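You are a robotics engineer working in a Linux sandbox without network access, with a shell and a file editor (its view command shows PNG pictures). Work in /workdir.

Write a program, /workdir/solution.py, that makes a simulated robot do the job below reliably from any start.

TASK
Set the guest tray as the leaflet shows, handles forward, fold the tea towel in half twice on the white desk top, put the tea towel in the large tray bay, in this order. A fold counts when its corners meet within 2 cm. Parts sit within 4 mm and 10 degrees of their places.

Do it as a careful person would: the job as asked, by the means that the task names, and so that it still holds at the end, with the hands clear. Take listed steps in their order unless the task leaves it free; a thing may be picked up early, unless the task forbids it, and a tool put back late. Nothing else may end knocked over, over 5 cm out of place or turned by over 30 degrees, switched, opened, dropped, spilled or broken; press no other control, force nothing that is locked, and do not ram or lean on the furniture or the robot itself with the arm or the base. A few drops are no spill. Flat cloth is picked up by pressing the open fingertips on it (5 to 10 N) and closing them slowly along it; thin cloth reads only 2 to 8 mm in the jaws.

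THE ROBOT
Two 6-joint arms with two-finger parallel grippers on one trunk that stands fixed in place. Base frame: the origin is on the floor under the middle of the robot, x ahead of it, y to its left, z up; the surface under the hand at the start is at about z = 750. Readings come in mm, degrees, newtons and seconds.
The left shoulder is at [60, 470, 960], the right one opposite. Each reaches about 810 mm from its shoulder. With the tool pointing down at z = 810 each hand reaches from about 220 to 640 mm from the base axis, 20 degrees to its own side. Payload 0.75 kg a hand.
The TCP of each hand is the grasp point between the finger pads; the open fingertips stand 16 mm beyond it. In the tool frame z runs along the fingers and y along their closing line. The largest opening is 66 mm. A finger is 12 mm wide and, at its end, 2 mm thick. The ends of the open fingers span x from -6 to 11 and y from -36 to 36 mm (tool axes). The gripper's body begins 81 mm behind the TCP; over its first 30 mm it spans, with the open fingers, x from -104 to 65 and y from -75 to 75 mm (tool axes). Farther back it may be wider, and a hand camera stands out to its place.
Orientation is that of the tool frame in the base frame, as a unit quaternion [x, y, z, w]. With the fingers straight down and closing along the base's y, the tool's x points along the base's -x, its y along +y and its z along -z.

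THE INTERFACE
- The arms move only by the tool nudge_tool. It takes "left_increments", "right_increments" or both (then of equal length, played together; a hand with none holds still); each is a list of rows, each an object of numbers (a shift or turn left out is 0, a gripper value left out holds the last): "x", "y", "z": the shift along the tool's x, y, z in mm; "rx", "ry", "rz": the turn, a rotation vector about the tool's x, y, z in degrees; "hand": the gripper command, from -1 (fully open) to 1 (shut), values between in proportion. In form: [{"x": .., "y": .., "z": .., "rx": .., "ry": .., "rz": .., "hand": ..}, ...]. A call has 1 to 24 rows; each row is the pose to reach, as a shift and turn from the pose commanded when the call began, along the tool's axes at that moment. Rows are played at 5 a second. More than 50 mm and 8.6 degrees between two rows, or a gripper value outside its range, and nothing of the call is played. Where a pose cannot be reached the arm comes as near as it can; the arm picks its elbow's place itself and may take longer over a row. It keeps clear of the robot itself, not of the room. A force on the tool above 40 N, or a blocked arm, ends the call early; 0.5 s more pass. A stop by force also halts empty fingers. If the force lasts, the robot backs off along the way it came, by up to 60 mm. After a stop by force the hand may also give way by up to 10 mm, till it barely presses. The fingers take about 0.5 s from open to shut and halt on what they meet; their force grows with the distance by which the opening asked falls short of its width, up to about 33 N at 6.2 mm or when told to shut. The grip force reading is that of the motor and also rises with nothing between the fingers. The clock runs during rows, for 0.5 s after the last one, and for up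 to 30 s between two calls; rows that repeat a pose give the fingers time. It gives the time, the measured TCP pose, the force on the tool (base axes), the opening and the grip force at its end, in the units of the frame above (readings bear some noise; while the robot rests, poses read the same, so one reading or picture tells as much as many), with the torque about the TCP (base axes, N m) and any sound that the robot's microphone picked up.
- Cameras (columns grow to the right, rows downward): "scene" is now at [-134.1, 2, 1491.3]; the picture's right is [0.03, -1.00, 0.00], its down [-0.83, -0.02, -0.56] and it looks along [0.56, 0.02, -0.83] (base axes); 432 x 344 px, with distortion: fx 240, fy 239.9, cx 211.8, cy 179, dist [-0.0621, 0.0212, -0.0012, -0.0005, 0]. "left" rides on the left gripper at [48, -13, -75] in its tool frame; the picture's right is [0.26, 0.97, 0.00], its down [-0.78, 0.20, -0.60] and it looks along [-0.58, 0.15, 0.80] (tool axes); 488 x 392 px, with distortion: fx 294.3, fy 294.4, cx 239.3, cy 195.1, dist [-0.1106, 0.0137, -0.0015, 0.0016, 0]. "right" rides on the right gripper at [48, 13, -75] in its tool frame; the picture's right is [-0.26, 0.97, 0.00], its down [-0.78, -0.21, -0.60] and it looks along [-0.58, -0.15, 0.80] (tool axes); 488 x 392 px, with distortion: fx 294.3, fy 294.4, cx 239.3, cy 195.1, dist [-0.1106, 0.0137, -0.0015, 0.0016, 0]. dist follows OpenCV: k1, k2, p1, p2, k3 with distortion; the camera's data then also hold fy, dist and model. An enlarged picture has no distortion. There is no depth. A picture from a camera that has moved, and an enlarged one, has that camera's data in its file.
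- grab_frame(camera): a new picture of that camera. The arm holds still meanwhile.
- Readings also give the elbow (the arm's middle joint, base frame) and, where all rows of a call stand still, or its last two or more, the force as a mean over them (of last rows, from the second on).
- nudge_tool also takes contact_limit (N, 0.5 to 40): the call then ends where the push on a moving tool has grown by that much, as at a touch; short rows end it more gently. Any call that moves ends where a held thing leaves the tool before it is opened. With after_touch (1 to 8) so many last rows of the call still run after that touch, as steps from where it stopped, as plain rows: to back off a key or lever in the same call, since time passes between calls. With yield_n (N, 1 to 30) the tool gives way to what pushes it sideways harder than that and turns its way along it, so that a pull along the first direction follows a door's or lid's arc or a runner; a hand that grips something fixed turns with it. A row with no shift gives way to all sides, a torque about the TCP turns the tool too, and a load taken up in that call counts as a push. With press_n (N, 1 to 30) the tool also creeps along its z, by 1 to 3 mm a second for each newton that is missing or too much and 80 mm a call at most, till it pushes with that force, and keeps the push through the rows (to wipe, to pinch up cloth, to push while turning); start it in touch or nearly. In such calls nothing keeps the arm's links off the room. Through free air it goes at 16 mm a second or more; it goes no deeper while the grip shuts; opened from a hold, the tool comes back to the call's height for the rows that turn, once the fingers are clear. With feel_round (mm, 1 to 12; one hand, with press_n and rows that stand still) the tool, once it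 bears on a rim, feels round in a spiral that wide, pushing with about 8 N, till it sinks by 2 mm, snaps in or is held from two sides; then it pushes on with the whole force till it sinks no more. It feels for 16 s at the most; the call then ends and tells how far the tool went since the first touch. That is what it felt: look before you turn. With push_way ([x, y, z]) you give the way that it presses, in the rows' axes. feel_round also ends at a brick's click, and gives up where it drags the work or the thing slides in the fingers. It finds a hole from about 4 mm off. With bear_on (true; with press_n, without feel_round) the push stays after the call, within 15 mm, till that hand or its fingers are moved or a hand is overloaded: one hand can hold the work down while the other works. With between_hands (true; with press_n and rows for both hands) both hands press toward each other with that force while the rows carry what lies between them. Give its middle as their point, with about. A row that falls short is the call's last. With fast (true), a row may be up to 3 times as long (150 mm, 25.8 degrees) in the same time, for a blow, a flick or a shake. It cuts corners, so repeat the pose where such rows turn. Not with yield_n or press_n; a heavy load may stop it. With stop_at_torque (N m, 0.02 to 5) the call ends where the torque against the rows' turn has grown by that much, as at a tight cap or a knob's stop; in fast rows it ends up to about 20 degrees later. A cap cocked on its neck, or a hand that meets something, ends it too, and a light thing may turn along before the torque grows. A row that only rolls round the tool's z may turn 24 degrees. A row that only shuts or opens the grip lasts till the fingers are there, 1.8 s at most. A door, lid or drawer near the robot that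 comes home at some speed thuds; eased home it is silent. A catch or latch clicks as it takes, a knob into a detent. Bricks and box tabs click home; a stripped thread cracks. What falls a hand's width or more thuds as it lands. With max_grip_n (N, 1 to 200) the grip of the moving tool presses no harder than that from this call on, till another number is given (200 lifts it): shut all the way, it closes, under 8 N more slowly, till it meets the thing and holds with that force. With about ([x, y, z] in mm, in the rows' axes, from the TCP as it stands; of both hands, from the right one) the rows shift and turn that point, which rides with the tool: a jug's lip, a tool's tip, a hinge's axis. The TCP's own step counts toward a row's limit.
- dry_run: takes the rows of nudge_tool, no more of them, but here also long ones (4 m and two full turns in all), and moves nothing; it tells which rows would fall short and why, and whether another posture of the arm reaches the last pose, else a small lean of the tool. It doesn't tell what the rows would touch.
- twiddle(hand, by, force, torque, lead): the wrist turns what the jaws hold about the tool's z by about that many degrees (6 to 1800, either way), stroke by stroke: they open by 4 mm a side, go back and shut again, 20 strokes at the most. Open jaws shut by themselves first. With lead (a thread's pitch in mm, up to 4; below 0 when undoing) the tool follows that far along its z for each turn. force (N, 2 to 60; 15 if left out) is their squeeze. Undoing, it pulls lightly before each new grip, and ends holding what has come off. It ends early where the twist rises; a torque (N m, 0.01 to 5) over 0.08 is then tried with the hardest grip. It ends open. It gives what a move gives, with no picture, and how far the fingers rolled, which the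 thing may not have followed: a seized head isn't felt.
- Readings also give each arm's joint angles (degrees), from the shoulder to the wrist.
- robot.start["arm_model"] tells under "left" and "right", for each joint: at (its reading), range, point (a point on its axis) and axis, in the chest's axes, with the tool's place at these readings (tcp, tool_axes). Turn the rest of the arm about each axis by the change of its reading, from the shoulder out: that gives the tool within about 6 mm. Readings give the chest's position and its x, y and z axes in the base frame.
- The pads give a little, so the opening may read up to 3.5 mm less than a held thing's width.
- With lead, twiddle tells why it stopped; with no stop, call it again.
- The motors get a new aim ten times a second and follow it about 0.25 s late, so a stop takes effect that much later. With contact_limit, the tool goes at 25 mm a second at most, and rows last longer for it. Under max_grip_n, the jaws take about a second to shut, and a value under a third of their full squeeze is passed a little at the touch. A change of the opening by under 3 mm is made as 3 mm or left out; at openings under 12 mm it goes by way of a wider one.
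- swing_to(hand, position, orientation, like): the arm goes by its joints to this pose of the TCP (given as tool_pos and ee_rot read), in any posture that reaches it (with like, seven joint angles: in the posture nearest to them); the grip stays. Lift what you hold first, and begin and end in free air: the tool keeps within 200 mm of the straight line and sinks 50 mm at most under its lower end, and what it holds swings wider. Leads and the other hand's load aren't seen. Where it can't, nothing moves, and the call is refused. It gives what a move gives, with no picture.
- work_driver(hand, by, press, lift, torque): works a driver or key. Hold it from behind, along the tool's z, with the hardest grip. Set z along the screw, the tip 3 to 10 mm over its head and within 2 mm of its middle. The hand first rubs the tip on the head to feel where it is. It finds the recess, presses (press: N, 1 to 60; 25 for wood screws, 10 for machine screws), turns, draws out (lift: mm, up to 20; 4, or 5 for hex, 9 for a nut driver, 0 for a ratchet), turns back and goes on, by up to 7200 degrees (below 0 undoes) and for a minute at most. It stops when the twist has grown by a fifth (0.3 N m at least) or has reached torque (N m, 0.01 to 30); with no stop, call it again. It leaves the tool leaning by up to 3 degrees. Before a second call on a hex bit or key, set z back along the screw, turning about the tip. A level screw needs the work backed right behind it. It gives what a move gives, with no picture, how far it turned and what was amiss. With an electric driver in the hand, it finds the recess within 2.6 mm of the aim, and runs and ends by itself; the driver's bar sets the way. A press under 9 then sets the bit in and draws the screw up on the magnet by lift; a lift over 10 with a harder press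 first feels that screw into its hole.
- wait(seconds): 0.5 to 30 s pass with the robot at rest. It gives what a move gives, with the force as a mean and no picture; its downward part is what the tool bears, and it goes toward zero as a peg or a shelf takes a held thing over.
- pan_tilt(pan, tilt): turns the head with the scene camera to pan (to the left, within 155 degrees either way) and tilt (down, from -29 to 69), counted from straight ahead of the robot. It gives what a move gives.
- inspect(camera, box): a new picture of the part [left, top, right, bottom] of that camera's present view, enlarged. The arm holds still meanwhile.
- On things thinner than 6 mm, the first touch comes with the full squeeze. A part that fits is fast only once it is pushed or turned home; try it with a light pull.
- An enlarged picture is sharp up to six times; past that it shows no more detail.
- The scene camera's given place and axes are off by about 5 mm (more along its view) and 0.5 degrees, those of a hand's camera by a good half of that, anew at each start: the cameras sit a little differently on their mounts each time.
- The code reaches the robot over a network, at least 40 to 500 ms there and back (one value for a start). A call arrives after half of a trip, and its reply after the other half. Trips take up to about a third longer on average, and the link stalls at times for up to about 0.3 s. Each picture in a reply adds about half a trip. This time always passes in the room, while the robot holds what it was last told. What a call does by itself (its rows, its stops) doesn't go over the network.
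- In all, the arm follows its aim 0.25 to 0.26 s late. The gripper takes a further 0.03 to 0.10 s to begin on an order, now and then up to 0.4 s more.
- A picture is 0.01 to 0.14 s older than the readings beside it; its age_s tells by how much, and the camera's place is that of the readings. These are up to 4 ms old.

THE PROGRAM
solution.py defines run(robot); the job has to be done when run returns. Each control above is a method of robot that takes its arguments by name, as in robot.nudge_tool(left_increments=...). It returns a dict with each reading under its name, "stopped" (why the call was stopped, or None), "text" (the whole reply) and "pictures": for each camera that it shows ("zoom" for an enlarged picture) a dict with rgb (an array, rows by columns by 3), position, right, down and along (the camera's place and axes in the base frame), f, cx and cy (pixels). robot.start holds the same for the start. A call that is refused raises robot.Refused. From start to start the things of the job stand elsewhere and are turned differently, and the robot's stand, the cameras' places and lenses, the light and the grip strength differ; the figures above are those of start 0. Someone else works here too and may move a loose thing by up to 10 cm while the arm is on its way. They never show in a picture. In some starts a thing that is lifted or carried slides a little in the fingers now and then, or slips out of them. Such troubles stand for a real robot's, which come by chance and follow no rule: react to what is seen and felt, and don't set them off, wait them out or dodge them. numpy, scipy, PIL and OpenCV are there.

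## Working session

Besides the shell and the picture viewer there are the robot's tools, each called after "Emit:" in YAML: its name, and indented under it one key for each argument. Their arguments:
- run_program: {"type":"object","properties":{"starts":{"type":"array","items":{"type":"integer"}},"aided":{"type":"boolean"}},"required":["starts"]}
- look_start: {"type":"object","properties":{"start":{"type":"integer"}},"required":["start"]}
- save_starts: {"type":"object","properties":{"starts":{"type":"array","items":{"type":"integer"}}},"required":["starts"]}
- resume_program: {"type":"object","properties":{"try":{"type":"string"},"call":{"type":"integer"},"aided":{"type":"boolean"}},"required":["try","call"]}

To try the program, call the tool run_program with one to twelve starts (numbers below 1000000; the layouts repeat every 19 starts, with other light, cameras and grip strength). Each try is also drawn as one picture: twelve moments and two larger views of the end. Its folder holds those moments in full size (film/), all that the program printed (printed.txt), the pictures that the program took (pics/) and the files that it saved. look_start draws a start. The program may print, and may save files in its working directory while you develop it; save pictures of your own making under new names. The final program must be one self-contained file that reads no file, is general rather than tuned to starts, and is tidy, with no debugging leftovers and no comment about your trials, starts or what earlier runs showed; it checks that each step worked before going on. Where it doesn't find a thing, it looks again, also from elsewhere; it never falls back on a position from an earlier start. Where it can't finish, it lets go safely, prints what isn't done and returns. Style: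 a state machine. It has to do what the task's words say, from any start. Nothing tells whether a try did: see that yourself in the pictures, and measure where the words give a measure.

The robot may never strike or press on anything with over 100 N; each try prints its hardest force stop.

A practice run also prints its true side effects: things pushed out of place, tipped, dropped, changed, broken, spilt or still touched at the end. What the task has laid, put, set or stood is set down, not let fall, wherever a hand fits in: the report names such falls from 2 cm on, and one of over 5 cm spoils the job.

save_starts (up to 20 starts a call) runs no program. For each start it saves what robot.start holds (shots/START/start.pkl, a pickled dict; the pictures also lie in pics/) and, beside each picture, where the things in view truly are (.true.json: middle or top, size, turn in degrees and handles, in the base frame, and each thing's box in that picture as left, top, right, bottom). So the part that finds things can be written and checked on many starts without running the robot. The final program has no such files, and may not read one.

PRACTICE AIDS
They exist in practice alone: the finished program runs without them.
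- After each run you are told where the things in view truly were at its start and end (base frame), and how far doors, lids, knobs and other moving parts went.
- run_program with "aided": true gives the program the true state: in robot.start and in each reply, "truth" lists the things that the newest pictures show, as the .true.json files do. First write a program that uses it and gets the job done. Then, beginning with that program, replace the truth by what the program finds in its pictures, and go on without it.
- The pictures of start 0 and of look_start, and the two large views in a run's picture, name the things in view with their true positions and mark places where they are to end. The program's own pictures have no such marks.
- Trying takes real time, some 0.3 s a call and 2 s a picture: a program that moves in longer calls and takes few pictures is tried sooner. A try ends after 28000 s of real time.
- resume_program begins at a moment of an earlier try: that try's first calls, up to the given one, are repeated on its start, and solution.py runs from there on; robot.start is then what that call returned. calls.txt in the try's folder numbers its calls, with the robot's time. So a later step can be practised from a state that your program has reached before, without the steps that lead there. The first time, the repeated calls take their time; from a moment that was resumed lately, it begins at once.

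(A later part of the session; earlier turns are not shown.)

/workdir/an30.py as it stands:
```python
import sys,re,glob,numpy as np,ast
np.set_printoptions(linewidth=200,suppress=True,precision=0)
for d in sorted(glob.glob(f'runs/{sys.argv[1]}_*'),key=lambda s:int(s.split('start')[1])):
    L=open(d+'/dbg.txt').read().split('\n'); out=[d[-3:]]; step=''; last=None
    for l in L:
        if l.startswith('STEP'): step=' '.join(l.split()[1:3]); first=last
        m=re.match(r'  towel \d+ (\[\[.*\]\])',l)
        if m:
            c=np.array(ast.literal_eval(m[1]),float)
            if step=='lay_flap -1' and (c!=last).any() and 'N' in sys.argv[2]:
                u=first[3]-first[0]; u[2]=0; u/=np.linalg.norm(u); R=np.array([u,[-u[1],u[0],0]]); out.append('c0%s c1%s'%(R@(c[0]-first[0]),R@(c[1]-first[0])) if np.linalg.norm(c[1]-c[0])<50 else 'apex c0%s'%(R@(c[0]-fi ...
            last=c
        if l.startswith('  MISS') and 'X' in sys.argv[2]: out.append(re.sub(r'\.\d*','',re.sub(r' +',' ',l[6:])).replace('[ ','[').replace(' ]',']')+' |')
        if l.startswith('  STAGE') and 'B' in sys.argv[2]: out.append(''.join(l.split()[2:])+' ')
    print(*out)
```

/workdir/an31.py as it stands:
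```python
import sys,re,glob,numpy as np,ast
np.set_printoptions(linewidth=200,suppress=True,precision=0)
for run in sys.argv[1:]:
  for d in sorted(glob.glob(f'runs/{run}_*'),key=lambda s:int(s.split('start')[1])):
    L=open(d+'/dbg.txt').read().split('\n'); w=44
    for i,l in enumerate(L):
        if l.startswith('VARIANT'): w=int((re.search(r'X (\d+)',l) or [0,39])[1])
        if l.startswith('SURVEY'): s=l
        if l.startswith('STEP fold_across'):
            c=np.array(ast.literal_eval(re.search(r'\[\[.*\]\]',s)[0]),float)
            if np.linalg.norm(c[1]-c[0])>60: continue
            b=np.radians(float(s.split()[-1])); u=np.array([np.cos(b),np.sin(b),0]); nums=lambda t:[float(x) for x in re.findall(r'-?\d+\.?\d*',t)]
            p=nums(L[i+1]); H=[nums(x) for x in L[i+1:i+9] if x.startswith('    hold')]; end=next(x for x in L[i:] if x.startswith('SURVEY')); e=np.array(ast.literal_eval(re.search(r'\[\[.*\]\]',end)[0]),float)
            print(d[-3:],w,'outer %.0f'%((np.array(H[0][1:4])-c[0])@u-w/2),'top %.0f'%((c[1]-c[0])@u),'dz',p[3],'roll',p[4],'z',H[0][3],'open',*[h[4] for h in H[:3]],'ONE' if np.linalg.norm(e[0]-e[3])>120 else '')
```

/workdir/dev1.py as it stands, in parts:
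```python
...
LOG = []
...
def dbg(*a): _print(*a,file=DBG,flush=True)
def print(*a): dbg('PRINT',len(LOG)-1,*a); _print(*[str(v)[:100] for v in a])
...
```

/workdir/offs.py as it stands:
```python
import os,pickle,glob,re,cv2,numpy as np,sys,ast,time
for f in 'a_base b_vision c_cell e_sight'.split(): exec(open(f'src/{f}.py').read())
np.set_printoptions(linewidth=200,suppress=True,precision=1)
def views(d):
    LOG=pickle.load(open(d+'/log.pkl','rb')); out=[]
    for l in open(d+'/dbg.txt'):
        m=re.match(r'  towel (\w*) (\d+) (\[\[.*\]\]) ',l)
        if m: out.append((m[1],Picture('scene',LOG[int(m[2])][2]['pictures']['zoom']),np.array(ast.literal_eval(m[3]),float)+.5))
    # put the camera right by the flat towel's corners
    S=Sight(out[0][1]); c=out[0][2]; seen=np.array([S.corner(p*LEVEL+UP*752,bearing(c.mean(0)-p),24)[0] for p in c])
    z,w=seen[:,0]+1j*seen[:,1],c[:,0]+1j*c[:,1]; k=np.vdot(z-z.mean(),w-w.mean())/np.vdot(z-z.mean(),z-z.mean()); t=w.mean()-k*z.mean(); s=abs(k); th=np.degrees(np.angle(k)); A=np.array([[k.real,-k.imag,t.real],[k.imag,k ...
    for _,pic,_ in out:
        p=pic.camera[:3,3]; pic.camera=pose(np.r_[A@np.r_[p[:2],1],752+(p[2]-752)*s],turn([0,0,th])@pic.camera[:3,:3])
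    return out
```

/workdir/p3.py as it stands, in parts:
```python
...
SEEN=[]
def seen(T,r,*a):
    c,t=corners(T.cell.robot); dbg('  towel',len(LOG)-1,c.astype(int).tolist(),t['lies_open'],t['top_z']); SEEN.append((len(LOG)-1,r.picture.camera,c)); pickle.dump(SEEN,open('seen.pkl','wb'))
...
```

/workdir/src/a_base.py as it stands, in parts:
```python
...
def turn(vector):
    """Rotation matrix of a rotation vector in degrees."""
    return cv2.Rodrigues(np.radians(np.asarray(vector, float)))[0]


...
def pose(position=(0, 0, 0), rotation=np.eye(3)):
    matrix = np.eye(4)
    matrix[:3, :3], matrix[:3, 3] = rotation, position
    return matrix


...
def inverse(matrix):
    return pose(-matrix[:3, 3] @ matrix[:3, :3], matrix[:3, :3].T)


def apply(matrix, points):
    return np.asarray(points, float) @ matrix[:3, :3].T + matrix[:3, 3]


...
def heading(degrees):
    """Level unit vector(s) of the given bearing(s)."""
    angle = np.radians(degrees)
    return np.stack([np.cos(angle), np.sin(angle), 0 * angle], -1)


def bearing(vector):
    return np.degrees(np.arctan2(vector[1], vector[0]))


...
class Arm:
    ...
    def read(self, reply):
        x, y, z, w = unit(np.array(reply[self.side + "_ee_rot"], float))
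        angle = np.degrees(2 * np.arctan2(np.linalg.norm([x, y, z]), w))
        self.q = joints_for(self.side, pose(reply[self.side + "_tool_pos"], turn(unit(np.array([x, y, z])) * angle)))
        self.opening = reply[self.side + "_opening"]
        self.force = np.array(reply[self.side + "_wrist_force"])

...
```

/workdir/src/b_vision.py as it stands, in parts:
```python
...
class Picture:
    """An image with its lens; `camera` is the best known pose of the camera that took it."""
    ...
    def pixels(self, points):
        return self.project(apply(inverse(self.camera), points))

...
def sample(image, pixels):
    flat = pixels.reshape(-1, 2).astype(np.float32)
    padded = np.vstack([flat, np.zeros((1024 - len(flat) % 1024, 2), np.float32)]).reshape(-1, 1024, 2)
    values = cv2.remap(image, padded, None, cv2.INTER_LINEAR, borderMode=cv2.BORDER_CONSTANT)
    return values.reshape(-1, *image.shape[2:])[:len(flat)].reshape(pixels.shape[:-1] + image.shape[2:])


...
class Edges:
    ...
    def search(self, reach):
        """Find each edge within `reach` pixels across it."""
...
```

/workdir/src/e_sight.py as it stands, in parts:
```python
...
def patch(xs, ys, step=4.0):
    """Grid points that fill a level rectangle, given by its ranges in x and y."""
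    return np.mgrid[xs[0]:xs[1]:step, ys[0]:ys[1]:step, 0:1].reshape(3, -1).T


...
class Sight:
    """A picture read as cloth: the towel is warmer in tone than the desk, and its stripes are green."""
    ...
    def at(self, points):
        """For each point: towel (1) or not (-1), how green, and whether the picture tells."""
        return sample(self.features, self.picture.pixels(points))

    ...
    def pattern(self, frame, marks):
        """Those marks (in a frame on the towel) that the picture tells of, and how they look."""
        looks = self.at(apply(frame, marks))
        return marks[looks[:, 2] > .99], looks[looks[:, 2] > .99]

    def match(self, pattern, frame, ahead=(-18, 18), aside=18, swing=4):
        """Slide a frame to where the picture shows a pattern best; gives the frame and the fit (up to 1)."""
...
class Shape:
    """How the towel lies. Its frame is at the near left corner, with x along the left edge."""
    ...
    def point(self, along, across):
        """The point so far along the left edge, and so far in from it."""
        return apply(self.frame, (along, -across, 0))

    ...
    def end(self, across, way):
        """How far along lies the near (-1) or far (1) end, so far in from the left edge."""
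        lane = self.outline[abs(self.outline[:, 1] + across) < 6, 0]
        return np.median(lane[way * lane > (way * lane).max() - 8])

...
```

```bash
cd /workdir; python3 cmp4.py 033; python3 an31.py 033; python3 an30.py 033 X; grep -h WALL runs/033*/dbg.txt | tr '\n' ' '; S=1.5 python3 sv2.py 033 N,F,X,C
```

```text
380/0 72 B 105 | sl 408x300/1.00 M/1.9 -200,-193 N/1.9 (9,-8) F/1.9 (15,-4)(4,-6) X/5.2 (6,-2)(-2,-8)(3,-6)=9/14 B/4.4 (0,1)(-8,-5)(2,-5)=10/12
381/1 60 B 105 | M/2.1 -206,-185 N/1.8 (9,-10) F/1.8 (16,-6)(2,-2) X/6.6 (-48,-6)(-25,-10)(2,0)=50/52 cuff (4,-2)(-3,-6)(2,0)=8/13 B/6.6 (-14,3)(-15,-6)(-6,2)=16/18
383/3 72 B 80 | M/2.1 -205,-162 N/2.1 (7,-4) F/2.3 (32,5)(12,-53) X/5.3 (-13,10)(-23,6)(10,-53)=67/67 cuff (-13,10)(-23,6)(10,-53)=67/67 cuff (-9,9)(-22,6)(11,-54)=68/68 cuff (-8,10)(-22,6)(11,-54)=68/68 B/7.2 (-18,9)(-25,11)(6,-59)=76/76
384/4 60 B 80 | M/2.0 -208,-189 N/2.0 (8,-12) F/1.7 (20,-6)(5,-10) X/2.0 !did_not_get_both_plies (15,-6)(3,-9) X/2.3 !did_not_get_both_plies (11,-5)(4,-8) X/3.5 (-51,-6)(-29,-10)(2,-7)=53/55 cuff (5,-4)(4,-11)(2,-6)=12/14 B/5.8 (1,-1)(-2,-10)(1,-5)=10/13
386/6 72 B 105 | M/2.0 -207,-186 N/1.8 (6,-6) F/1.8 (16,2)(-3,-8) X/2.2 !did_not_get_both_plies (10,2)(-4,-8) X/2.0 !did_not_get_both_plies (10,2)(-4,-7) X/5.3 (3,-1)(2,2)(-1,-1)=4/16 cuff (4,1)(2,2)(-1,-1)=5/16 cuff (4,1)(2,2)(-1,-1)=5/16 cuff (4,1)(2,2)(-1,-1)=5/16 B/4.4 (0,5)(-1,2)(-1,-1)=6/14
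387/7 60 B 105 | M/2.4 -208,-189 N/2.6 (9,-8) F/2.0 (20,0)(0,-10) X/6.3 (-52,-4)(-2,-2)(-2,-9)=51/54 cuff (4,-1)(-2,0)(1,-6)=7/13 cuff (4,-1)(-2,0)(1,-6)=7/13 cuff (4,-1)(-2,0)(1,-6)=7/13 B/7.0 (-9,3)(-10,2)(-1,-5)=11/14
388/8 72 B 80 | sl 410x297/1.00 M/2.2 -208,-194 N/1.7 (9,-12) F/1.7 (17,-6)(6,-11) X/5.6 (7,-6)(-1,-11)(5,-11)=12/12 B/4.2 (-6,1)(-7,-9)(3,-9)=13/15
390/10 60 B 80 | M/1.9 -202,-190 N/1.9 (7,-9) F/1.9 (12,-6)(1,0) X/5.1 (-41,0)(-6,0)(-5,8)=41/48 cuff (-9,5)(-6,0)(-5,8)=10/18 cuff (-9,5)(-6,0)(-5,8)=10/18 cuff (-9,5)(-6,0)(-5,8)=10/17 B/4.4 (-21,12)(-18,5)(-13,13)=24/27
391/11 72 B 105 | M/2.2 -207,-196 N/2.2 (12,-12) F/1.7 (17,-8)(5,-8) X/6.2 !did_not_get_both_plies (15,-7)(1,-6) X/3.6 (-46,-21)(7,-12)(3,-5)=53/63 cuff (-69,-24)(4,-11)(3,-5)=74/74 cuff (-62,-19)(4,-11)(3,-5)=66/67 cuff (10,-1)(4,-11)(2,-5)=12/16 B/4.5 (11,1)(14,-2)(2,-4)=14/17
393/13 60 B 105 | M/2.0 -207,-190 N/2.0 (4,-11) F/1.8 (14,-1)(4,-2) X/2.4 !did_not_get_both_plies (8,-2)(2,2) X/2.0 !did_not_get_both_plies (8,-3)(2,2) X/3.6 (-52,9)(-43,5)(0,3)=52/53 cuff (-50,4)(3,3)(2,3)=52/54 cuff (0,7)(3,3)(2,3)=7/11 B/6.4 (-3,11)(-1,4)(-1,4)=11/15
396/16 72 B 80 | sl 412x299/1.00 M/2.4 -205,-190 N/2.4 (12,-10) F/1.9 (17,-6)(4,-9) X/3.6 (5,1)(-1,-7)(5,-9)=10/14 B/6.1 (-8,10)(-10,-2)(-1,-5)=16/18
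397/17 60 B 80 | M/2.0 -208,-184 N/2.0 (5,-7) F/2.0 (16,1)(-3,-9) X/3.1 (-60,-4)(-13,-5)(-9,7)=60/62 cuff (-8,-4)(-9,-4)(-8,9)=13/19 cuff (-7,-3)(-10,-3)(-8,9)=12/16 cuff (-7,-3)(-10,-3)(-8,9)=12/16 B/4.3 (-19,4)(-18,1)(-10,17)=19/22
380 39 outer 1 top 15 dz -1.4 roll 1.5 z 751.2 open 5.2 3.3 3.3 
381 39 outer 7 top 16 dz 0.3 roll 1.5 z 752.9 open 6.6 3.1 3.1 
383 39 outer 6 top 32 dz -1.1 roll 1.5 z 751.6 open 5.3 3.2 3.2 
384 39 outer 9 top 20 dz -0.1 roll 1.9 z 752.5 open 2.0 ONE
384 39 outer 13 top 15 dz 0.1 roll 1.5 z 752.5 open 2.3 ONE
384 39 outer 17 top 11 dz 0.2 roll 1.8 z 752.2 open 3.5 3.2 3.2 
386 39 outer 11 top 16 dz -0.9 roll 1.7 z 751.7 open 2.2 ONE
386 39 outer 15 top 10 dz -0.7 roll 1.6 z 751.5 open 2.0 ONE
386 39 outer 13 top 10 dz -1.0 roll 1.6 z 751.2 open 5.3 4.6 4.6 
387 39 outer 5 top 20 dz -1.1 roll 1.5 z 751.4 open 6.3 2.7 2.7 
388 39 outer 8 top 17 dz 0.6 roll 1.2 z 753.4 open 5.6 5.0 5.0 
390 39 outer 3 top 12 dz -0.7 roll 1.6 z 752.0 open 5.1 4.9 4.9 
391 39 outer 8 top 17 dz 0.1 roll 1.6 z 752.7 open 6.2 2.5 ONE
391 39 outer 13 top 15 dz -0.2 roll 1.3 z 752.5 open 3.6 3.4 3.4 
393 39 outer 8 top 14 dz -2.1 roll 1.5 z 750.7 open 2.4 ONE
393 39 outer 15 top 8 dz -2.0 roll 1.6 z 750.6 open 2.0 ONE
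393 39 outer 16 top 8 dz -2.3 roll 1.5 z 750.5 open 3.6 3.6 3.6 
396 39 outer 10 top 17 dz 0.3 roll 1.3 z 752.7 open 3.6 3.4 3.4 
397 39 outer 3 top 16 dz -0.2 roll 1.3 z 752.3 open 3.1 3.1 3.1 
380  [-0 -4] true [-60 -7] c3 [3 -6] |
381  [1 -3] true [-64 -12] c3 [3 -3] |
383  [11 -4] true [-80 -19] c3 [5 -5] |  [3 -3] true [-97 -17] c3 [5 -5] |
384  [-6 0] true [-70 -5] c3 [-1 -1] |  [2 -4] true [-67 -7] c3 [2 -2] |
386  [-16 -8] true [-60 -15] c3 [-7 -2] |  [-1 -0] true [-49 -7] c3 [-2 -3] |
387  [3 -7] true [-57 -5] c3 [6 -9] |  [-0 1] true [-61 1] c3 [7 -9] |
388  [-3 -4] true [-58 -11] c3 [-2 -0] |  [-1 -1] true [-57 -9] c3 [-1 -0] |
390  [-7 -5] true [-58 -1] c3 [10 -15] |  [0 0] true [-55 4] c3 [17 -17] |
391  [-4 3] true [-83 -15] c3 [0 -2] |  [5 1] true [-74 -16] c3 [1 -2] |
393  [-8 -2] true [-67 0] c3 [-4 -6] |  [0 0] true [-63 4] c3 [1 -7] |
396  [-1 -0] true [-55 -1] c3 [-5 -3] |
397  [5 -9] true [-64 -11] c3 [16 -1] |  [-1 -1] true [-69 -3] c3 [17 -1] |
WALL 781 782 [] WALL 788 787 [] WALL 786 793 [] WALL 794 793 [] WALL 737 737 [] WALL 796 795 [] WALL 741 743 [] WALL 795 795 [] WALL 800 798 [] WALL 787 792 [] WALL 786 787 [] WALL 787 780 [] 
```

View /workdir/v/a.png

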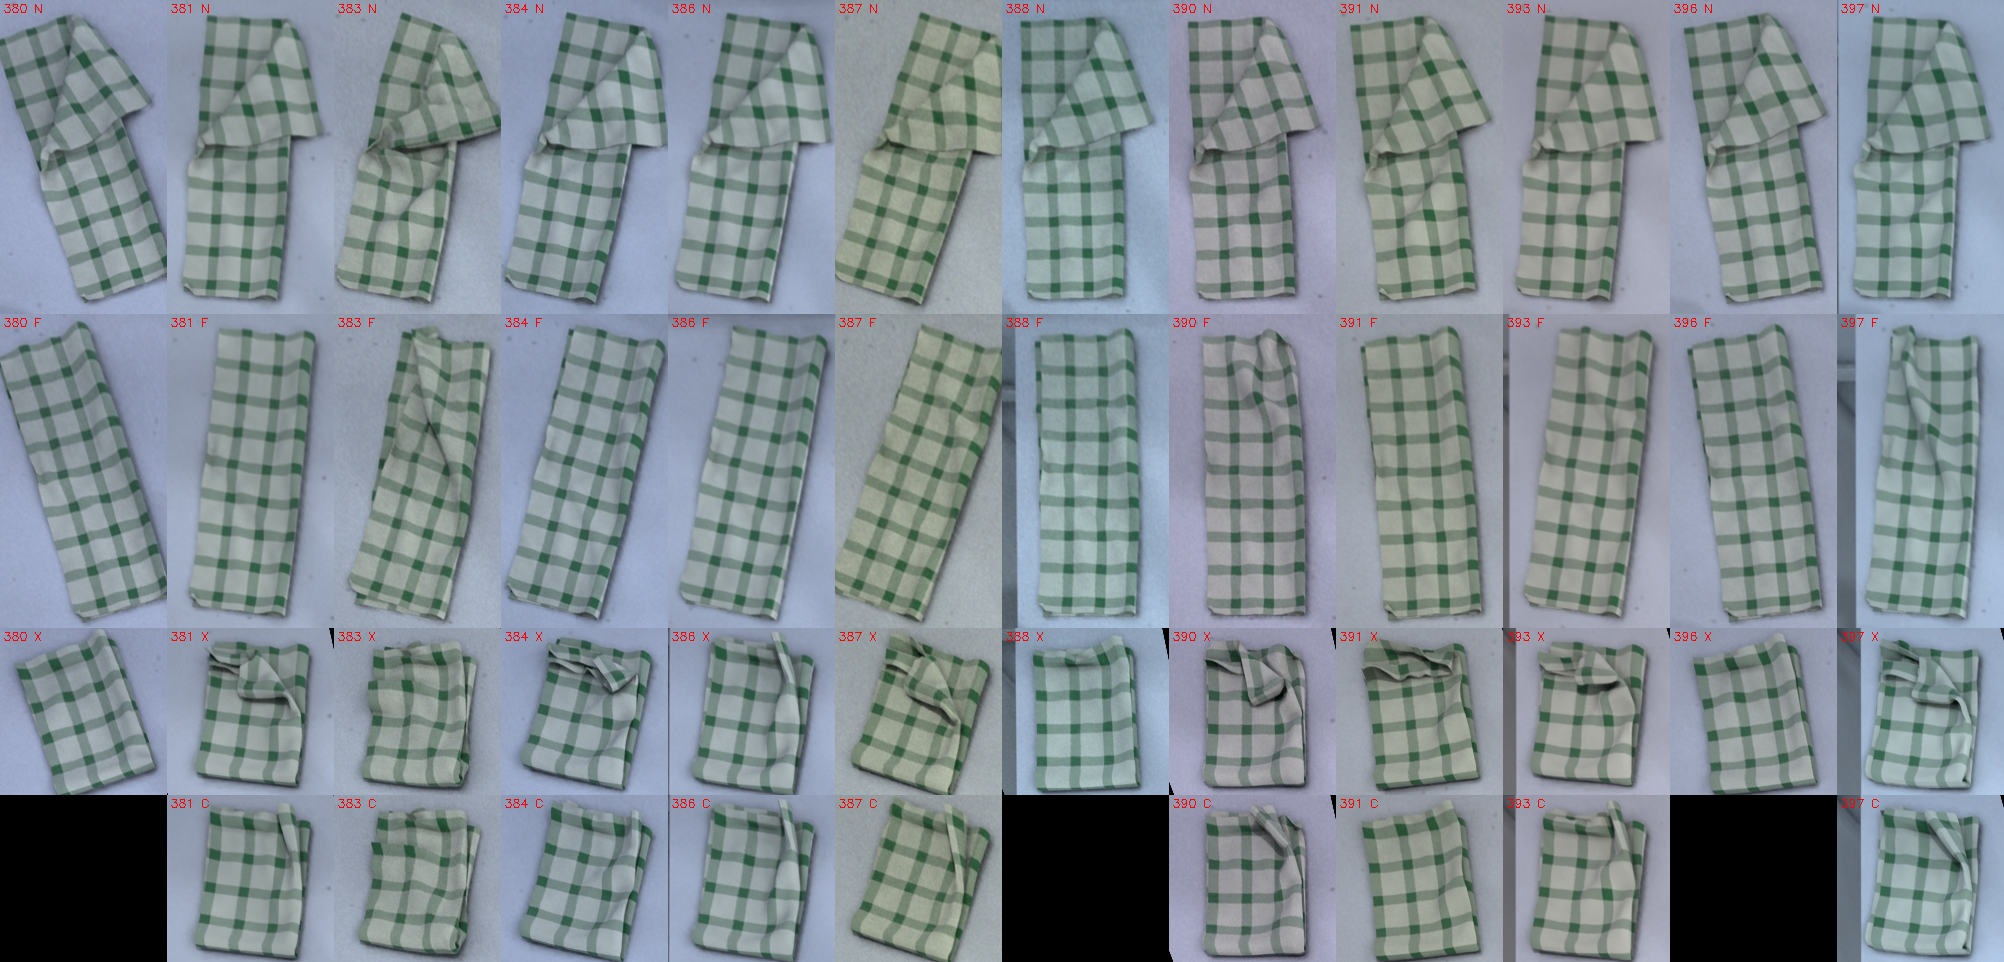

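```bash
cd /workdir && cat > off13.py <<'EOF'
exec(open('offs.py').read())
R=[]
for run in sys.argv[1:]:
  for d in sorted(glob.glob(f'runs/{run}_*'),key=lambda s:int(s.split('start')[1])):
    n=d.split('start')[1]; LOG=pickle.load(open(d+'/log.pkl','rb')); SEEN={i:(cam,c) for i,cam,c in pickle.load(open(d+'/seen.pkl','rb'))}; done=0
    def shape(i): pic=Picture('scene',LOG[i][2]['pictures']['zoom']); pic.camera=SEEN[i][0]; return Shape(Sight(pic))
    for l in open(d+'/dbg.txt'):
        if l.startswith('SURVEY'): last=int(l.split()[1])
        if l.startswith('STEP carry_middle'): flat=shape(last); cf=SEEN[last][1]; e0,e3=flat.point(0,0)-cf[0],flat.point(flat.length,0)-cf[3]
        if l.startswith('STEP fold_across') and not done:
            s=shape(last); c=SEEN[last][1]; done=1
            if np.linalg.norm(c[2]-c[3])>40: continue
            p0,p3=apply(inverse(s.frame),c[0]+e0),apply(inverse(s.frame),c[3]+e3)
            r=[p0[0],p0[1],p3[0]-s.end(72,1)+4,p3[0]-s.end(20,1),p3[0]-s.length,p3[0]-flat.length,p3[1],(c[2]-c[3])@s.along,(c[2]-c[3])@s.left,np.linalg.norm(c[3]-c[0])]; R.append(r); print(n,np.round(r).astype(int))
print(np.mean(R,0),np.std(R,0),sep='\n')
EOF
OMP_NUM_THREADS=1 python3 off13.py 031 032 033
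```

```text
342 [  3  -1  -2  -6  -7   1  -4  -3   3 412]
343 [  4  -2   2  -6  -6   4  -9 -13   3 412]
345 [  2  -3  -5 -16 -12   5 -10  -5  -4 415]
347 [  4  -1  -1  -4  -2   5  -3   0   0 412]
350 [  2  -5  -2  -8  -9   0  -6  -3   5 412]
351 [  3  -3  -1  -6  -6   1  -3   0   1 412]
354 [  6  -5  -2  -6  -5   5 -13   1  11 410]
356 [  1  -4   2  -3  -2   1 -14 -14   3 413]
357 [  3  -6   4   0   1   4 -17  -3  15 412]
360 [  3  -7   1  -4  -3   4 -13  -4  10 413]
361 [  4  -1  -5  -7  -3   4  -2   6 -13 413]
362 [  3  -4   0  -8  -8   3 -12 -11   4 412]
364 [  3  -5   3  -3   2   5  -5   3 -15 413]
366 [  4  -2  -4 -11 -15   5   1  -6 -11 412]
368 [  3  -2  -3  -9 -12   3   3   3 -10 411]
369 [  4  -2  -6 -15 -20   4   8   2 -13 413]
370 [  4  -4  -7 -14 -17   2   5   6  -9 412]
373 [  3  -4  -3 -10 -12   3   2  -2 -12 413]
375 [  2  -5  -1  -8  -6   2  -2   2  -1 412]
376 [  5  -4  -2 -14 -19   6   7  -2 -12 413]
379 [  5  -3  -6 -10  -9   6   0   7  -9 413]
380 [  5  -4  -7 -10  -9   2   0   4  -6 412]
381 [  2  -6  -3  -9 -10   2   0   2  -2 412]
384 [  3  -4  -5 -10 -11   6   3   5 -10 414]
386 [  1 -13  -7 -13 -13   2   0  -3  -8 413]
387 [  5  -7  -2  -8  -9   7  -1   0 -10 413]
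388 [  4  -3  -2 -10 -13   4   4   6 -11 413]
390 [  2  -5   0  -7  -9   2   0   1   0 412]
391 [  2  -5  -5 -10  -9   1   0   5  -8 412]
393 [  4  -8  -3  -7  -7   5  -2   4  -1 413]
396 [  4  -1  -4  -7  -5   2  -2   4  -9 412]
397 [  3 -10   0 -21 -19   3   2  -3  -9 412]
[  3.4  -4.4  -2.4  -8.7  -8.9   3.4  -2.6  -0.3  -4.  412.5]
[1.2 2.6 2.8 4.2 5.3 1.7 6.2 5.4 7.7 0.9]
```

```bash
cd /workdir && python3 an32.py 033; for s in 390 397 381; do grep -A24 "STEP fold_across" runs/033_start$s/dbg.txt | grep -E "towel|MISS|SURVEY|hold" | cut -c1-110; grep -B1 "STEP fold_across" runs/033_start$s/dbg.txt | head -1; done
```

```text
380 c3 (-4,-8) | 0.80 -0.5 (1,0)
381 c3 (-12,-5) | 0.98 -0.5 (3,0)
383 c3 (-7,-10) | 0.93  4.2 (2,4)
384 c3 (-13,1) | 0.95 -0.0 (4,-3)
386 c3 (-17,-1) | 0.96  0.5 (4,-2)
387 c3 (-11,-7) | 0.94  1.2 (5,0)
388 c3 (-16,-4) | 0.95  0.8 (2,1)
390 c3 (-10,-11) | 0.89  0.5 (8,-3)
391 c3 (-7,-7) | 0.95  1.0 (1,3)
393 c3 (-12,-6) | 0.98 -0.3 (2,0)
396 c3 (-12,-6) | 0.95 -1.3 (2,1)
397 c3 (-16,-1) | 0.88 -1.5 (3,0)
    hold 78 [332.3 453.1 752. ] 5.1
    hold 79 [337.7 453.9 825.8] 4.9
    hold 80 [356.5 455.3 967.6] 4.9
  towel 81 [[331, 495, 963], [337, 494, 974], [606, 514, 757], [611, 507, 751]] 0.33 977.0
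    hold 82 [477.3 458.1 867.8] 4.9
    hold 83 [578.6 460.5 767.6] 4.9
  towel 84 [[558, 503, 761], [564, 500, 773], [611, 514, 758], [616, 506, 751]] 0.24 782.0
  MISS [-7.7 -5. ] true [-58.1  -1.5] c3 [ 10.1 -15.9]
    hold 85 [485.1 463.7 868.7] 4.9
    hold 86 [587.3 464.9 767. ] 4.9
  towel 87 [[567, 508, 760], [573, 505, 773], [618, 513, 757], [623, 505, 751]] 0.25 780.0
  MISS [0.2 0. ] true [-55.9   4.4] c3 [ 17.1 -17.1]
  towel 92 [[582, 506, 777], [617, 505, 754], [618, 513, 752], [623, 505, 751]] 0.25 782.0
  towel 93 [[582, 506, 777], [617, 505, 754], [618, 513, 752], [623, 505, 751]] 0.25 782.0
SURVEY 93 [[582, 506, 777], [617, 505, 754], [618, 513, 752], [623, 505, 751]] 213x156/0.92 at [424.5 533.2] -
SURVEY 72 [[309, 501, 752], [321, 495, 759], [722, 507, 757], [721, 507, 751]] 420x148/0.96 at [310.7 511.3] 1
    hold 78 [322.2 552.6 752.3] 3.1
    hold 79 [326.8 548.3 823.9] 3.1
    hold 80 [347.  550.8 967.8] 3.1
  towel 81 [[337, 601, 950], [356, 601, 982], [592, 589, 762], [601, 588, 751]] 0.32 982.0
    hold 82 [461.5 541.3 868.2] 3.1
    hold 83 [560.2 530.9 767.3] 3.1
  towel 84 [[546, 582, 762], [568, 580, 782], [603, 590, 764], [611, 586, 752]] 0.25 782.0
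  MISS [ 5.6 -9.5] true [-64.1 -11.5] c3 [16.5 -1.1]
    hold 85 [457.9 552.2 869.3] 3.1
    hold 86 [556.7 540.1 769. ] 3.1
  towel 87 [[543, 591, 762], [565, 590, 782], [603, 593, 764], [612, 586, 751]] 0.26 782.0
  MISS [-1.6 -1. ] true [-69.1  -3. ] c3 [17.5 -1. ]
  towel 92 [[552, 590, 767], [598, 583, 767], [604, 594, 763], [612, 586, 751]] 0.26 778.0
  towel 93 [[552, 590, 767], [598, 583, 767], [604, 594, 763], [612, 586, 751]] 0.26 778.0
SURVEY 93 [[552, 590, 767], [598, 583, 767], [604, 594, 763], [612, 586, 751]] 206x163/0.93 at [413.  630.5] -
SURVEY 72 [[304, 607, 752], [320, 607, 759], [711, 569, 765], [715, 578, 752]] 430x148/0.93 at [302.5 615. ] -5
    hold 79 [342.7 469.9 752.9] 6.6
    hold 80 [345.3 469.3 823.9] 3.1
    hold 81 [368.8 466.1 968.3] 3.1
  towel 82 [[349, 512, 944], [348, 511, 966], [617, 500, 755], [616, 501, 752]] 0.32 977.0
    hold 83 [485.2 456.4 868.6] 3.1
    hold 84 [580.7 448.8 767.1] 3.1
  towel 85 [[556, 495, 757], [564, 496, 768], [624, 500, 755], [622, 500, 752]] 0.25 780.0
  MISS [ 1.7 -3.5] true [-64.9 -12.8] c3 [ 3.7 -3.8]
  towel 90 [[574, 500, 769], [596, 493, 773], [624, 500, 753], [622, 500, 751]] 0.25 778.0
  towel 91 [[574, 500, 769], [596, 493, 773], [624, 500, 753], [622, 500, 751]] 0.25 778.0
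SURVEY 91 [[574, 500, 769], [596, 493, 773], [624, 500, 753], [622, 500, 751]] 197x158/0.97 at [432.5 533.5] -
  towel 100 [[626, 497, 764], [618, 494, 754], [624, 500, 752], [622, 500, 751]] 0.26 782.0
  towel 101 [[626, 497, 764], [618, 494, 754], [624, 500, 752], [622, 500, 751]] 0.26 782.0
SURVEY 101 [[626, 497, 764], [618, 494, 754], [624, 500, 752], [622, 500, 751]] 211x158/0.97 at [433.3 533.8] 
SURVEY 73 [[322, 526, 752], [337, 518, 759], [734, 483, 756], [732, 485, 752]] 421x148/0.97 at [326. 533.] -6
```

```bash
cd /workdir && cat > sv5.py <<'EOF'
# sv5.py RUN START [first last]: all scene looks of a start, true corners marked
exec(open('offs.py').read())
d=glob.glob(f'runs/{sys.argv[1]}_start{sys.argv[2]}')[0]; S=float(os.environ.get('S',1.3)); LOG=pickle.load(open(d+'/log.pkl','rb')); SEEN=pickle.load(open(d+'/seen.pkl','rb')); ims=[]
lo,hi=map(int,sys.argv[3:5]) if sys.argv[3:] else (0,999); idx=[i for i,_,_ in SEEN]
for i,cam,c in SEEN:
    if not lo<=i<=hi or i+1 in idx: continue
    pic=Picture('scene',LOG[i][2]['pictures']['zoom']); pic.camera=cam; m=(SEEN[0][2].min(0)+SEEN[0][2].max(0))/2+[0,40,0]
    s,t=np.meshgrid(np.arange(260,-260,-S),np.arange(190,-210,-S),indexing='ij'); pts=m+s[...,None]*[1,0,0]+t[...,None]*[0,1,0]; pts[...,2]=756
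    rgb=sample(pic.rgb,pic.pixels(pts)); im=np.clip(rgb*150/np.median(rgb),0,255).astype(np.uint8)[:,:,::-1].copy(); cv2.putText(im,str(i),(3,12),0,.4,(0,0,255),1)
    for j,p in enumerate(c):
        o=cam[:3,3]; p=o+(p-o)*(756-o[2])/(p[2]-o[2]); cv2.circle(im,(int((190-(p-m)[1])/S),int((260-(p-m)[0])/S)),2,[(0,0,255),(255,0,0),(0,160,255),(255,0,255)][j],-1)
    ims.append(im)
cv2.imwrite('v/a.png',np.hstack(ims))
EOF
python3 sv5.py 033 383 0 76; grep -v learn runs/033_start383/dbg.txt | sed -n 4,32p | cut -c1-120
```

```text
  towel 25 [[327, 587, 752], [270, 297, 751], [680, 222, 754], [732, 515, 752]] 0.99 762.0
SURVEY 25 [[327, 587, 752], [270, 297, 751], [680, 222, 754], [732, 515, 752]] 410x300/0.99 at [332. 585.] -9
STEP carry_middle 0
    pressed 31 [-0.2 -0.6  0.9] roll -0.5
    hold 32 [492.6 267.5 751.8] 2.1
    closed 2.1
  towel 33 [[328, 584, 752], [271, 292, 751], [676, 215, 754], [730, 508, 752]] 0.98 760.0
    match [ 2.1 -2.5] -0.3 fit 0.93
    hold 34 [509.5 404.7 903.4] 2.1
  towel 35 [[326, 584, 752], [415, 341, 751], [521, 302, 758], [731, 494, 752]] 0.59 911.0
    match [-0.9  0.5] -0.3 fit 0.91
    hold 36 [528.2 533.  758.2] 2.1
  towel 40 [[326, 584, 752], [424, 352, 751], [600, 357, 752], [731, 494, 752]] 0.54 779.0
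  towel 41 [[326, 584, 752], [424, 352, 751], [600, 357, 752], [731, 494, 752]] 0.54 779.0
SURVEY 41 [[326, 584, 752], [424, 352, 751], [600, 357, 752], [731, 494, 752]] 413x205/0.76 at [332.  583.5] -12
STEP lay_flap -1 0
    pressed 49 [ 0.2 -0.3  0.6] roll -0.7
    hold 50 [424.8 362.9 751.6] 2.1
    closed 2.1
    hold 51 [379.1 474.6 898.4] 2.0
    hold 52 [337.7 585.5 769.9] 2.0
  towel 56 [[327, 589, 751], [333, 583, 760], [600, 357, 752], [731, 493, 752]] 0.49 779.0
  towel 57 [[327, 589, 751], [333, 583, 760], [600, 357, 752], [731, 493, 752]] 0.49 779.0
SURVEY 57 [[327, 589, 751], [333, 583, 760], [600, 357, 752], [731, 493, 752]] 416x188/0.75 at [333.7 599.2] -15
STEP lay_flap 1 0
    pressed 65 [ 1.5 -0.4  1.8] roll 0.5
    hold 66 [571.7 352.  753.1] 2.3
    closed 2.3
    hold 67 [643.5 395.7 891.4] 2.2
```

View /workdir/v/a.png

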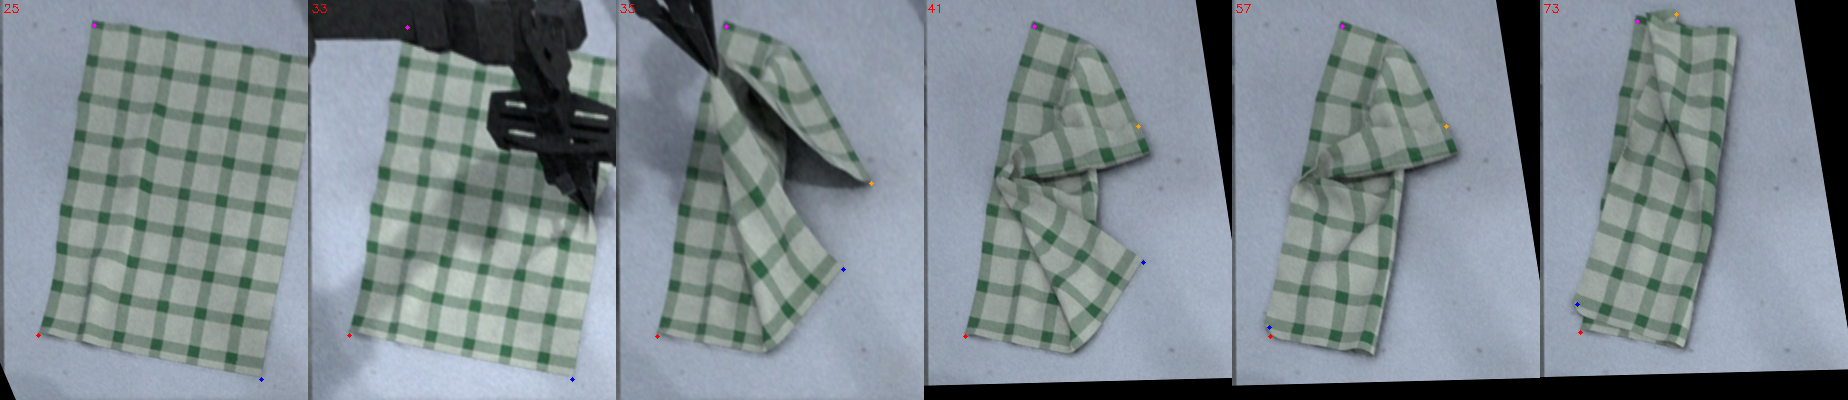

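```bash
cd /workdir && cat > an33.py <<'EOF'
import sys,re,glob,numpy as np,ast
np.set_printoptions(linewidth=200,suppress=True,precision=0)
nums=lambda t:[float(x) for x in re.findall(r'-?\d+\.?\d*(?:e[-+]\d+)?',t)]
for run in sys.argv[1:]:
  for d in sorted(glob.glob(f'runs/{run}_*'),key=lambda s:int(s.split('start')[1])):
    L=open(d+'/dbg.txt').read().split('\n'); i=next(k for k,l in enumerate(L) if l.startswith('STEP carry_middle')); j=next(k for k in range(i,len(L)) if L[k].startswith('SURVEY'))
    C=[np.array(ast.literal_eval(re.search(r'\[\[.*\]\]',l)[0]),float) for l in L[i-1:j] if '[[' in l]; H=[np.array(nums(l)[1:4]) for l in L[i:j] if l.startswith('    hold')]
    def fr(c):
        u=c[3]-c[0]; u[2]=0; u/=np.linalg.norm(u); R=np.array([u,[-u[1],u[0],0],[0,0,1]]); return lambda p:'(%d,%d,%d)'%tuple(np.round(R@(p-(c[0]+c[3])/2)))
    p,e=C[2],C[-1]; print(d[-3:],'pinch',fr(C[1])(H[0]),'peak',fr(p)(H[1]),fr(p)(p[1]),fr(p)(p[2]),'end',fr(e)(H[2]),fr(e)(e[1]),fr(e)(e[2]))
EOF
python3 an33.py 032 033; python3 an33.py 031 | grep -E "349|343|356"
```

```text
361 pinch (11,-279,1) peak (5,-138,148) (-70,-214,-1) (56,-206,1) end (1,-8,8) (-64,-201,-1) (49,-187,2)
362 pinch (22,-283,1) peak (16,-137,149) (-75,-223,-1) (50,-205,-1) end (9,-9,8) (-67,-208,-1) (40,-184,2)
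364 pinch (13,-276,0) peak (5,-136,151) (-73,-220,-1) (51,-206,-1) end (-2,-6,7) (-69,-207,-1) (46,-192,3)
366 pinch (23,-284,1) peak (15,-141,150) (-74,-220,0) (51,-200,-1) end (11,-15,7) (-69,-212,0) (48,-184,2)
367 pinch (14,-280,0) peak (7,-133,151) (-68,-213,-1) (48,-205,-1) end (-3,-7,8) (-65,-204,-1) (39,-185,2)
368 pinch (18,-280,0) peak (14,-138,153) (-68,-216,-1) (46,-192,-1) end (8,-10,4) (-66,-212,-1) (50,-175,0)
369 pinch (11,-280,0) peak (4,-138,151) (-65,-210,-1) (52,-204,-1) end (3,-13,7) (-63,-204,-1) (47,-192,2)
370 pinch (14,-278,1) peak (8,-132,150) (-69,-218,-1) (50,-193,-1) end (3,-6,10) (-63,-208,-1) (50,-179,1)
373 pinch (10,-273,1) peak (4,-132,150) (-70,-216,-1) (55,-208,0) end (0,-7,9) (-64,-206,-1) (48,-190,2)
375 pinch (11,-286,0) peak (4,-141,150) (-74,-223,-1) (46,-195,-1) end (1,-14,7) (-68,-209,-1) (44,-179,1)
376 pinch (13,-273,1) peak (4,-128,147) (-72,-216,-1) (55,-216,-1) end (0,1,9) (-67,-203,-1) (40,-187,2)
379 pinch (18,-279,0) peak (11,-137,151) (-75,-227,-1) (48,-194,-1) end (2,-9,9) (-63,-212,-1) (46,-179,1)
380 pinch (8,-276,1) peak (3,-134,149) (-70,-214,-1) (53,-210,-1) end (-1,-9,10) (-64,-201,-1) (44,-193,2)
381 pinch (14,-282,1) peak (9,-139,151) (-72,-217,-1) (51,-205,-1) end (3,-9,6) (-65,-206,-1) (42,-185,2)
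383 pinch (16,-280,0) peak (11,-135,151) (-68,-218,-1) (44,-233,6) end (1,-6,6) (-61,-205,-1) (109,-162,0)
384 pinch (17,-280,0) peak (10,-140,152) (-70,-217,-1) (51,-204,-1) end (4,-12,4) (-65,-208,-1) (44,-189,2)
386 pinch (19,-283,0) peak (13,-140,151) (-70,-216,-1) (51,-204,-1) end (7,-12,8) (-64,-207,-1) (44,-186,2)
387 pinch (12,-276,0) peak (7,-135,151) (-71,-219,-1) (52,-208,-1) end (-1,-6,7) (-64,-209,-1) (45,-189,2)
388 pinch (15,-276,0) peak (9,-137,153) (-69,-217,-1) (54,-207,-1) end (5,-10,7) (-64,-209,-1) (48,-195,2)
390 pinch (14,-275,0) peak (6,-131,149) (-72,-216,-1) (50,-209,-1) end (2,-5,6) (-66,-203,-1) (41,-190,2)
391 pinch (18,-279,0) peak (8,-137,149) (-75,-219,-1) (53,-217,-1) end (2,-13,7) (-69,-208,-1) (42,-196,2)
393 pinch (21,-281,-1) peak (14,-140,152) (-69,-216,-1) (46,-206,-1) end (9,-13,7) (-65,-208,-1) (39,-190,2)
396 pinch (17,-280,0) peak (9,-139,150) (-72,-216,-1) (54,-209,-1) end (10,-13,8) (-67,-206,-1) (46,-191,2)
397 pinch (11,-282,0) peak (3,-138,153) (-64,-215,-1) (47,-207,-1) end (-2,-11,7) (-64,-209,-1) (35,-185,1)
343 pinch (26,-277,0) peak (19,-134,150) (-76,-227,-1) (43,-179,-1) end (11,-6,7) (-66,-214,-1) (47,-163,-1)
349 pinch (29,-275,0) peak (19,-136,152) (-78,-232,-1) (36,-170,-1) end (16,-9,7) (-68,-219,-1) (38,-139,-1)
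356 pinch (23,-278,0) peak (13,-129,151) (-75,-221,-1) (42,-177,-1) end (7,-1,7) (-68,-208,-1) (43,-165,1)
```

```bash
cd /workdir && cat > off14.py <<'EOF'
exec(open('offs.py').read())
R=[]
for run in sys.argv[1:]:
  for d in sorted(glob.glob(f'runs/{run}_*'),key=lambda s:int(s.split('start')[1])):
    n=d.split('start')[1]; LOG=pickle.load(open(d+'/log.pkl','rb')); SEEN={i:(cam,c) for i,cam,c in pickle.load(open(d+'/seen.pkl','rb'))}; looks=[]; a=fin=None
    def sight(i): pic=Picture('scene',LOG[i][2]['pictures']['zoom']); pic.camera=SEEN[i][0]; return Sight(pic)
    for l in open(d+'/dbg.txt'):
        if l.startswith('SURVEY'): last=int(l.split()[1]); bear=l.split()[-1]
        if l.startswith('  towel'): looks.append(int(l.split()[1]))
        if l.startswith('STEP carry_middle'): fi=last
        if l.startswith('STEP fold_across'): si=last; looks=[]
        if l.startswith('  MISS'): a=looks[-1]; first=looks[0]
        if l.startswith('STEP move_to_bay'): fin=SEEN[last][1]; fb=float(bear)
    if a is None or fin is None or np.linalg.norm(fin[0]-fin[3])>35 or np.linalg.norm(fin[2]-fin[3])>70: continue
    flat,s=Shape(sight(fi)),Shape(sight(si)); far=s.end(72,1)-4
    fr=sight(first).match(s.sight.pattern(s.frame,patch((far-70,far+16),(-170,16),5)),s.frame,(-150,10),32,10)[0]@pose((far,0,0))
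    S=sight(a); seen,fit=S.match(flat.sight.pattern(flat.frame,patch((55,175),(-125,-12))),fr@pose((0,0,10),turn([0,180,0])),(-24,28),24,8)
    T=apply(inverse(fr),seen[:3,3]); Tm=apply(inverse(fr)@seen,(115,-40,0))[0]+115
    us=np.arange(-260,-160,.5); prof=np.array([S.at(apply(fr,[(u,-v,0) for v in np.arange(15,70,3)]))[:,0].mean() for u in us]); C=us[np.argmax(prof>0)]
    us=np.arange(30,-30,-.5); prof=np.array([S.at(apply(fr,[(u,-v,0) for v in np.arange(100,135,3)]))[:,0].mean() for u in us]); E=us[np.argmax(prof>0)]
    us=np.arange(30,-30,-.5); prof=np.array([s.sight.at(apply(s.frame,[(far+u,-v,0) for v in np.arange(100,135,3)]))[:,0].mean() for u in us]); E0=us[np.argmax(prof>0)]
    w=fin[0]-fin[3]; drag=(SEEN[a][1][3]-SEEN[first][1][3])@heading(fb)
    r=[w@heading(fb),w@heading(fb+90),T[0],T[1],Tm,2*(Tm-C)-flat.length,E-E0,drag,flat.length+3.4-far,bearing((inverse(fr)@seen)[:3,1])-90]; R.append(r); print(n,np.round(r).astype(int))
R=np.array(R); y=R[:,0]
for name,p in dict(none=0*y,T=R[:,2],Tm=R[:,4],crease=R[:,5],edge=R[:,4]-R[:,6],true=R[:,4]-R[:,7],both=R[:,4]-R[:,6]-R[:,8],mix=(R[:,5]+R[:,4]-R[:,6]-R[:,8])/2).items(): print(name,'%.1f %.1f'%((y-p).mean(),(y-p).std()))
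print('v',R[:,1].std(),(R[:,1]-R[:,3]).std()); np.save('/tmp/R.npy',R)
EOF
OMP_NUM_THREADS=1 python3 off14.py 030 031 032 033
```

```text
323 [  7   8   6  -7   8 -21   2   4   6   3]
324 [ -4   7  -3 -10  -3 -26   0   1   4  -1]
326 [ -8 -12  -4  -9  -4 -34   2   5   3  -1]
328 [  6  -4   5  -9   5 -25   1   0   2   1]
331 [-15  14  -6  -5  -5 -32   0   4   6   1]
332 [-10  17  -3  -5  -1 -31   2   5   9   2]
335 [-12  23  -8  -4  -6 -30  -1   1   1   2]
338 [-10   1  -5  -6  -5 -22   4   2   0  -1]
343 [  0   6  11  -6  12 -17   7   8   1   1]
350 [ -6  11   5  -5   6 -21   3   4   1   1]
354 [ -2   9  14  -4  16 -22  17  17  -3   2]
356 [ -3  10   3  -6   4 -19   3   4   4   2]
357 [  4  12   9  -9  11 -19   8   8   3   2]
362 [  0  12  12  -8  12 -20   8  13   0   0]
366 [  8  -9   9  -5   8 -17   6   6  -5  -1]
368 [  9   6   4  -1   5 -12  -2   1  -2   0]
369 [ 16  -7   7  -4   6 -12  -3   0  -7   0]
370 [ 16   2  10  -3   9 -11  -2   1  -6   0]
373 [ 14  -4   5  -4   6 -17  -4   0  -3   1]
375 [  2   0   4  -6   5 -18   3   4   0   1]
376 [ 11 -24  21  -5  21 -25  20  17  -5  -1]
379 [ 12  -1   9  -3  10 -16   2   4  -1   2]
380 [  6  -2   2  -5   3 -18   4   4  -6   0]
381 [  4  -2   6  -7   5 -21   6   6  -2   0]
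383 [ -8  10   6  -4   5 -19   2   3   2  -2]
384 [  5  -4   6  -6   6 -21   4   7  -3  -1]
386 [  4   1   2  -2   3 -21   3   5  -2   2]
387 [  4  -1   3  -1   4 -20   4   6  -5   1]
388 [  7  -6   2  -3   2 -19   2   2  -2   0]
390 [ -9   5   4  -2   4 -31  10  12   2  -1]
391 [ 10  -1   8  -1   9 -24   2   4  -1   0]
393 [  0   7   4  -1   5 -24   3   9   0   2]
396 [  5   1   1  -3   2 -23   2   3  -2   1]
397 [ -7  -3   1  -4   1 -25   9  11   0   0]
none 1.6 8.2
T -2.8 6.7
Tm -3.3 6.7
crease 23.2 5.7
edge 0.5 5.3
true 2.2 5.0
both 0.1 3.6
mix 11.7 4.3
v 8.964586738673093 9.297071038240022
```

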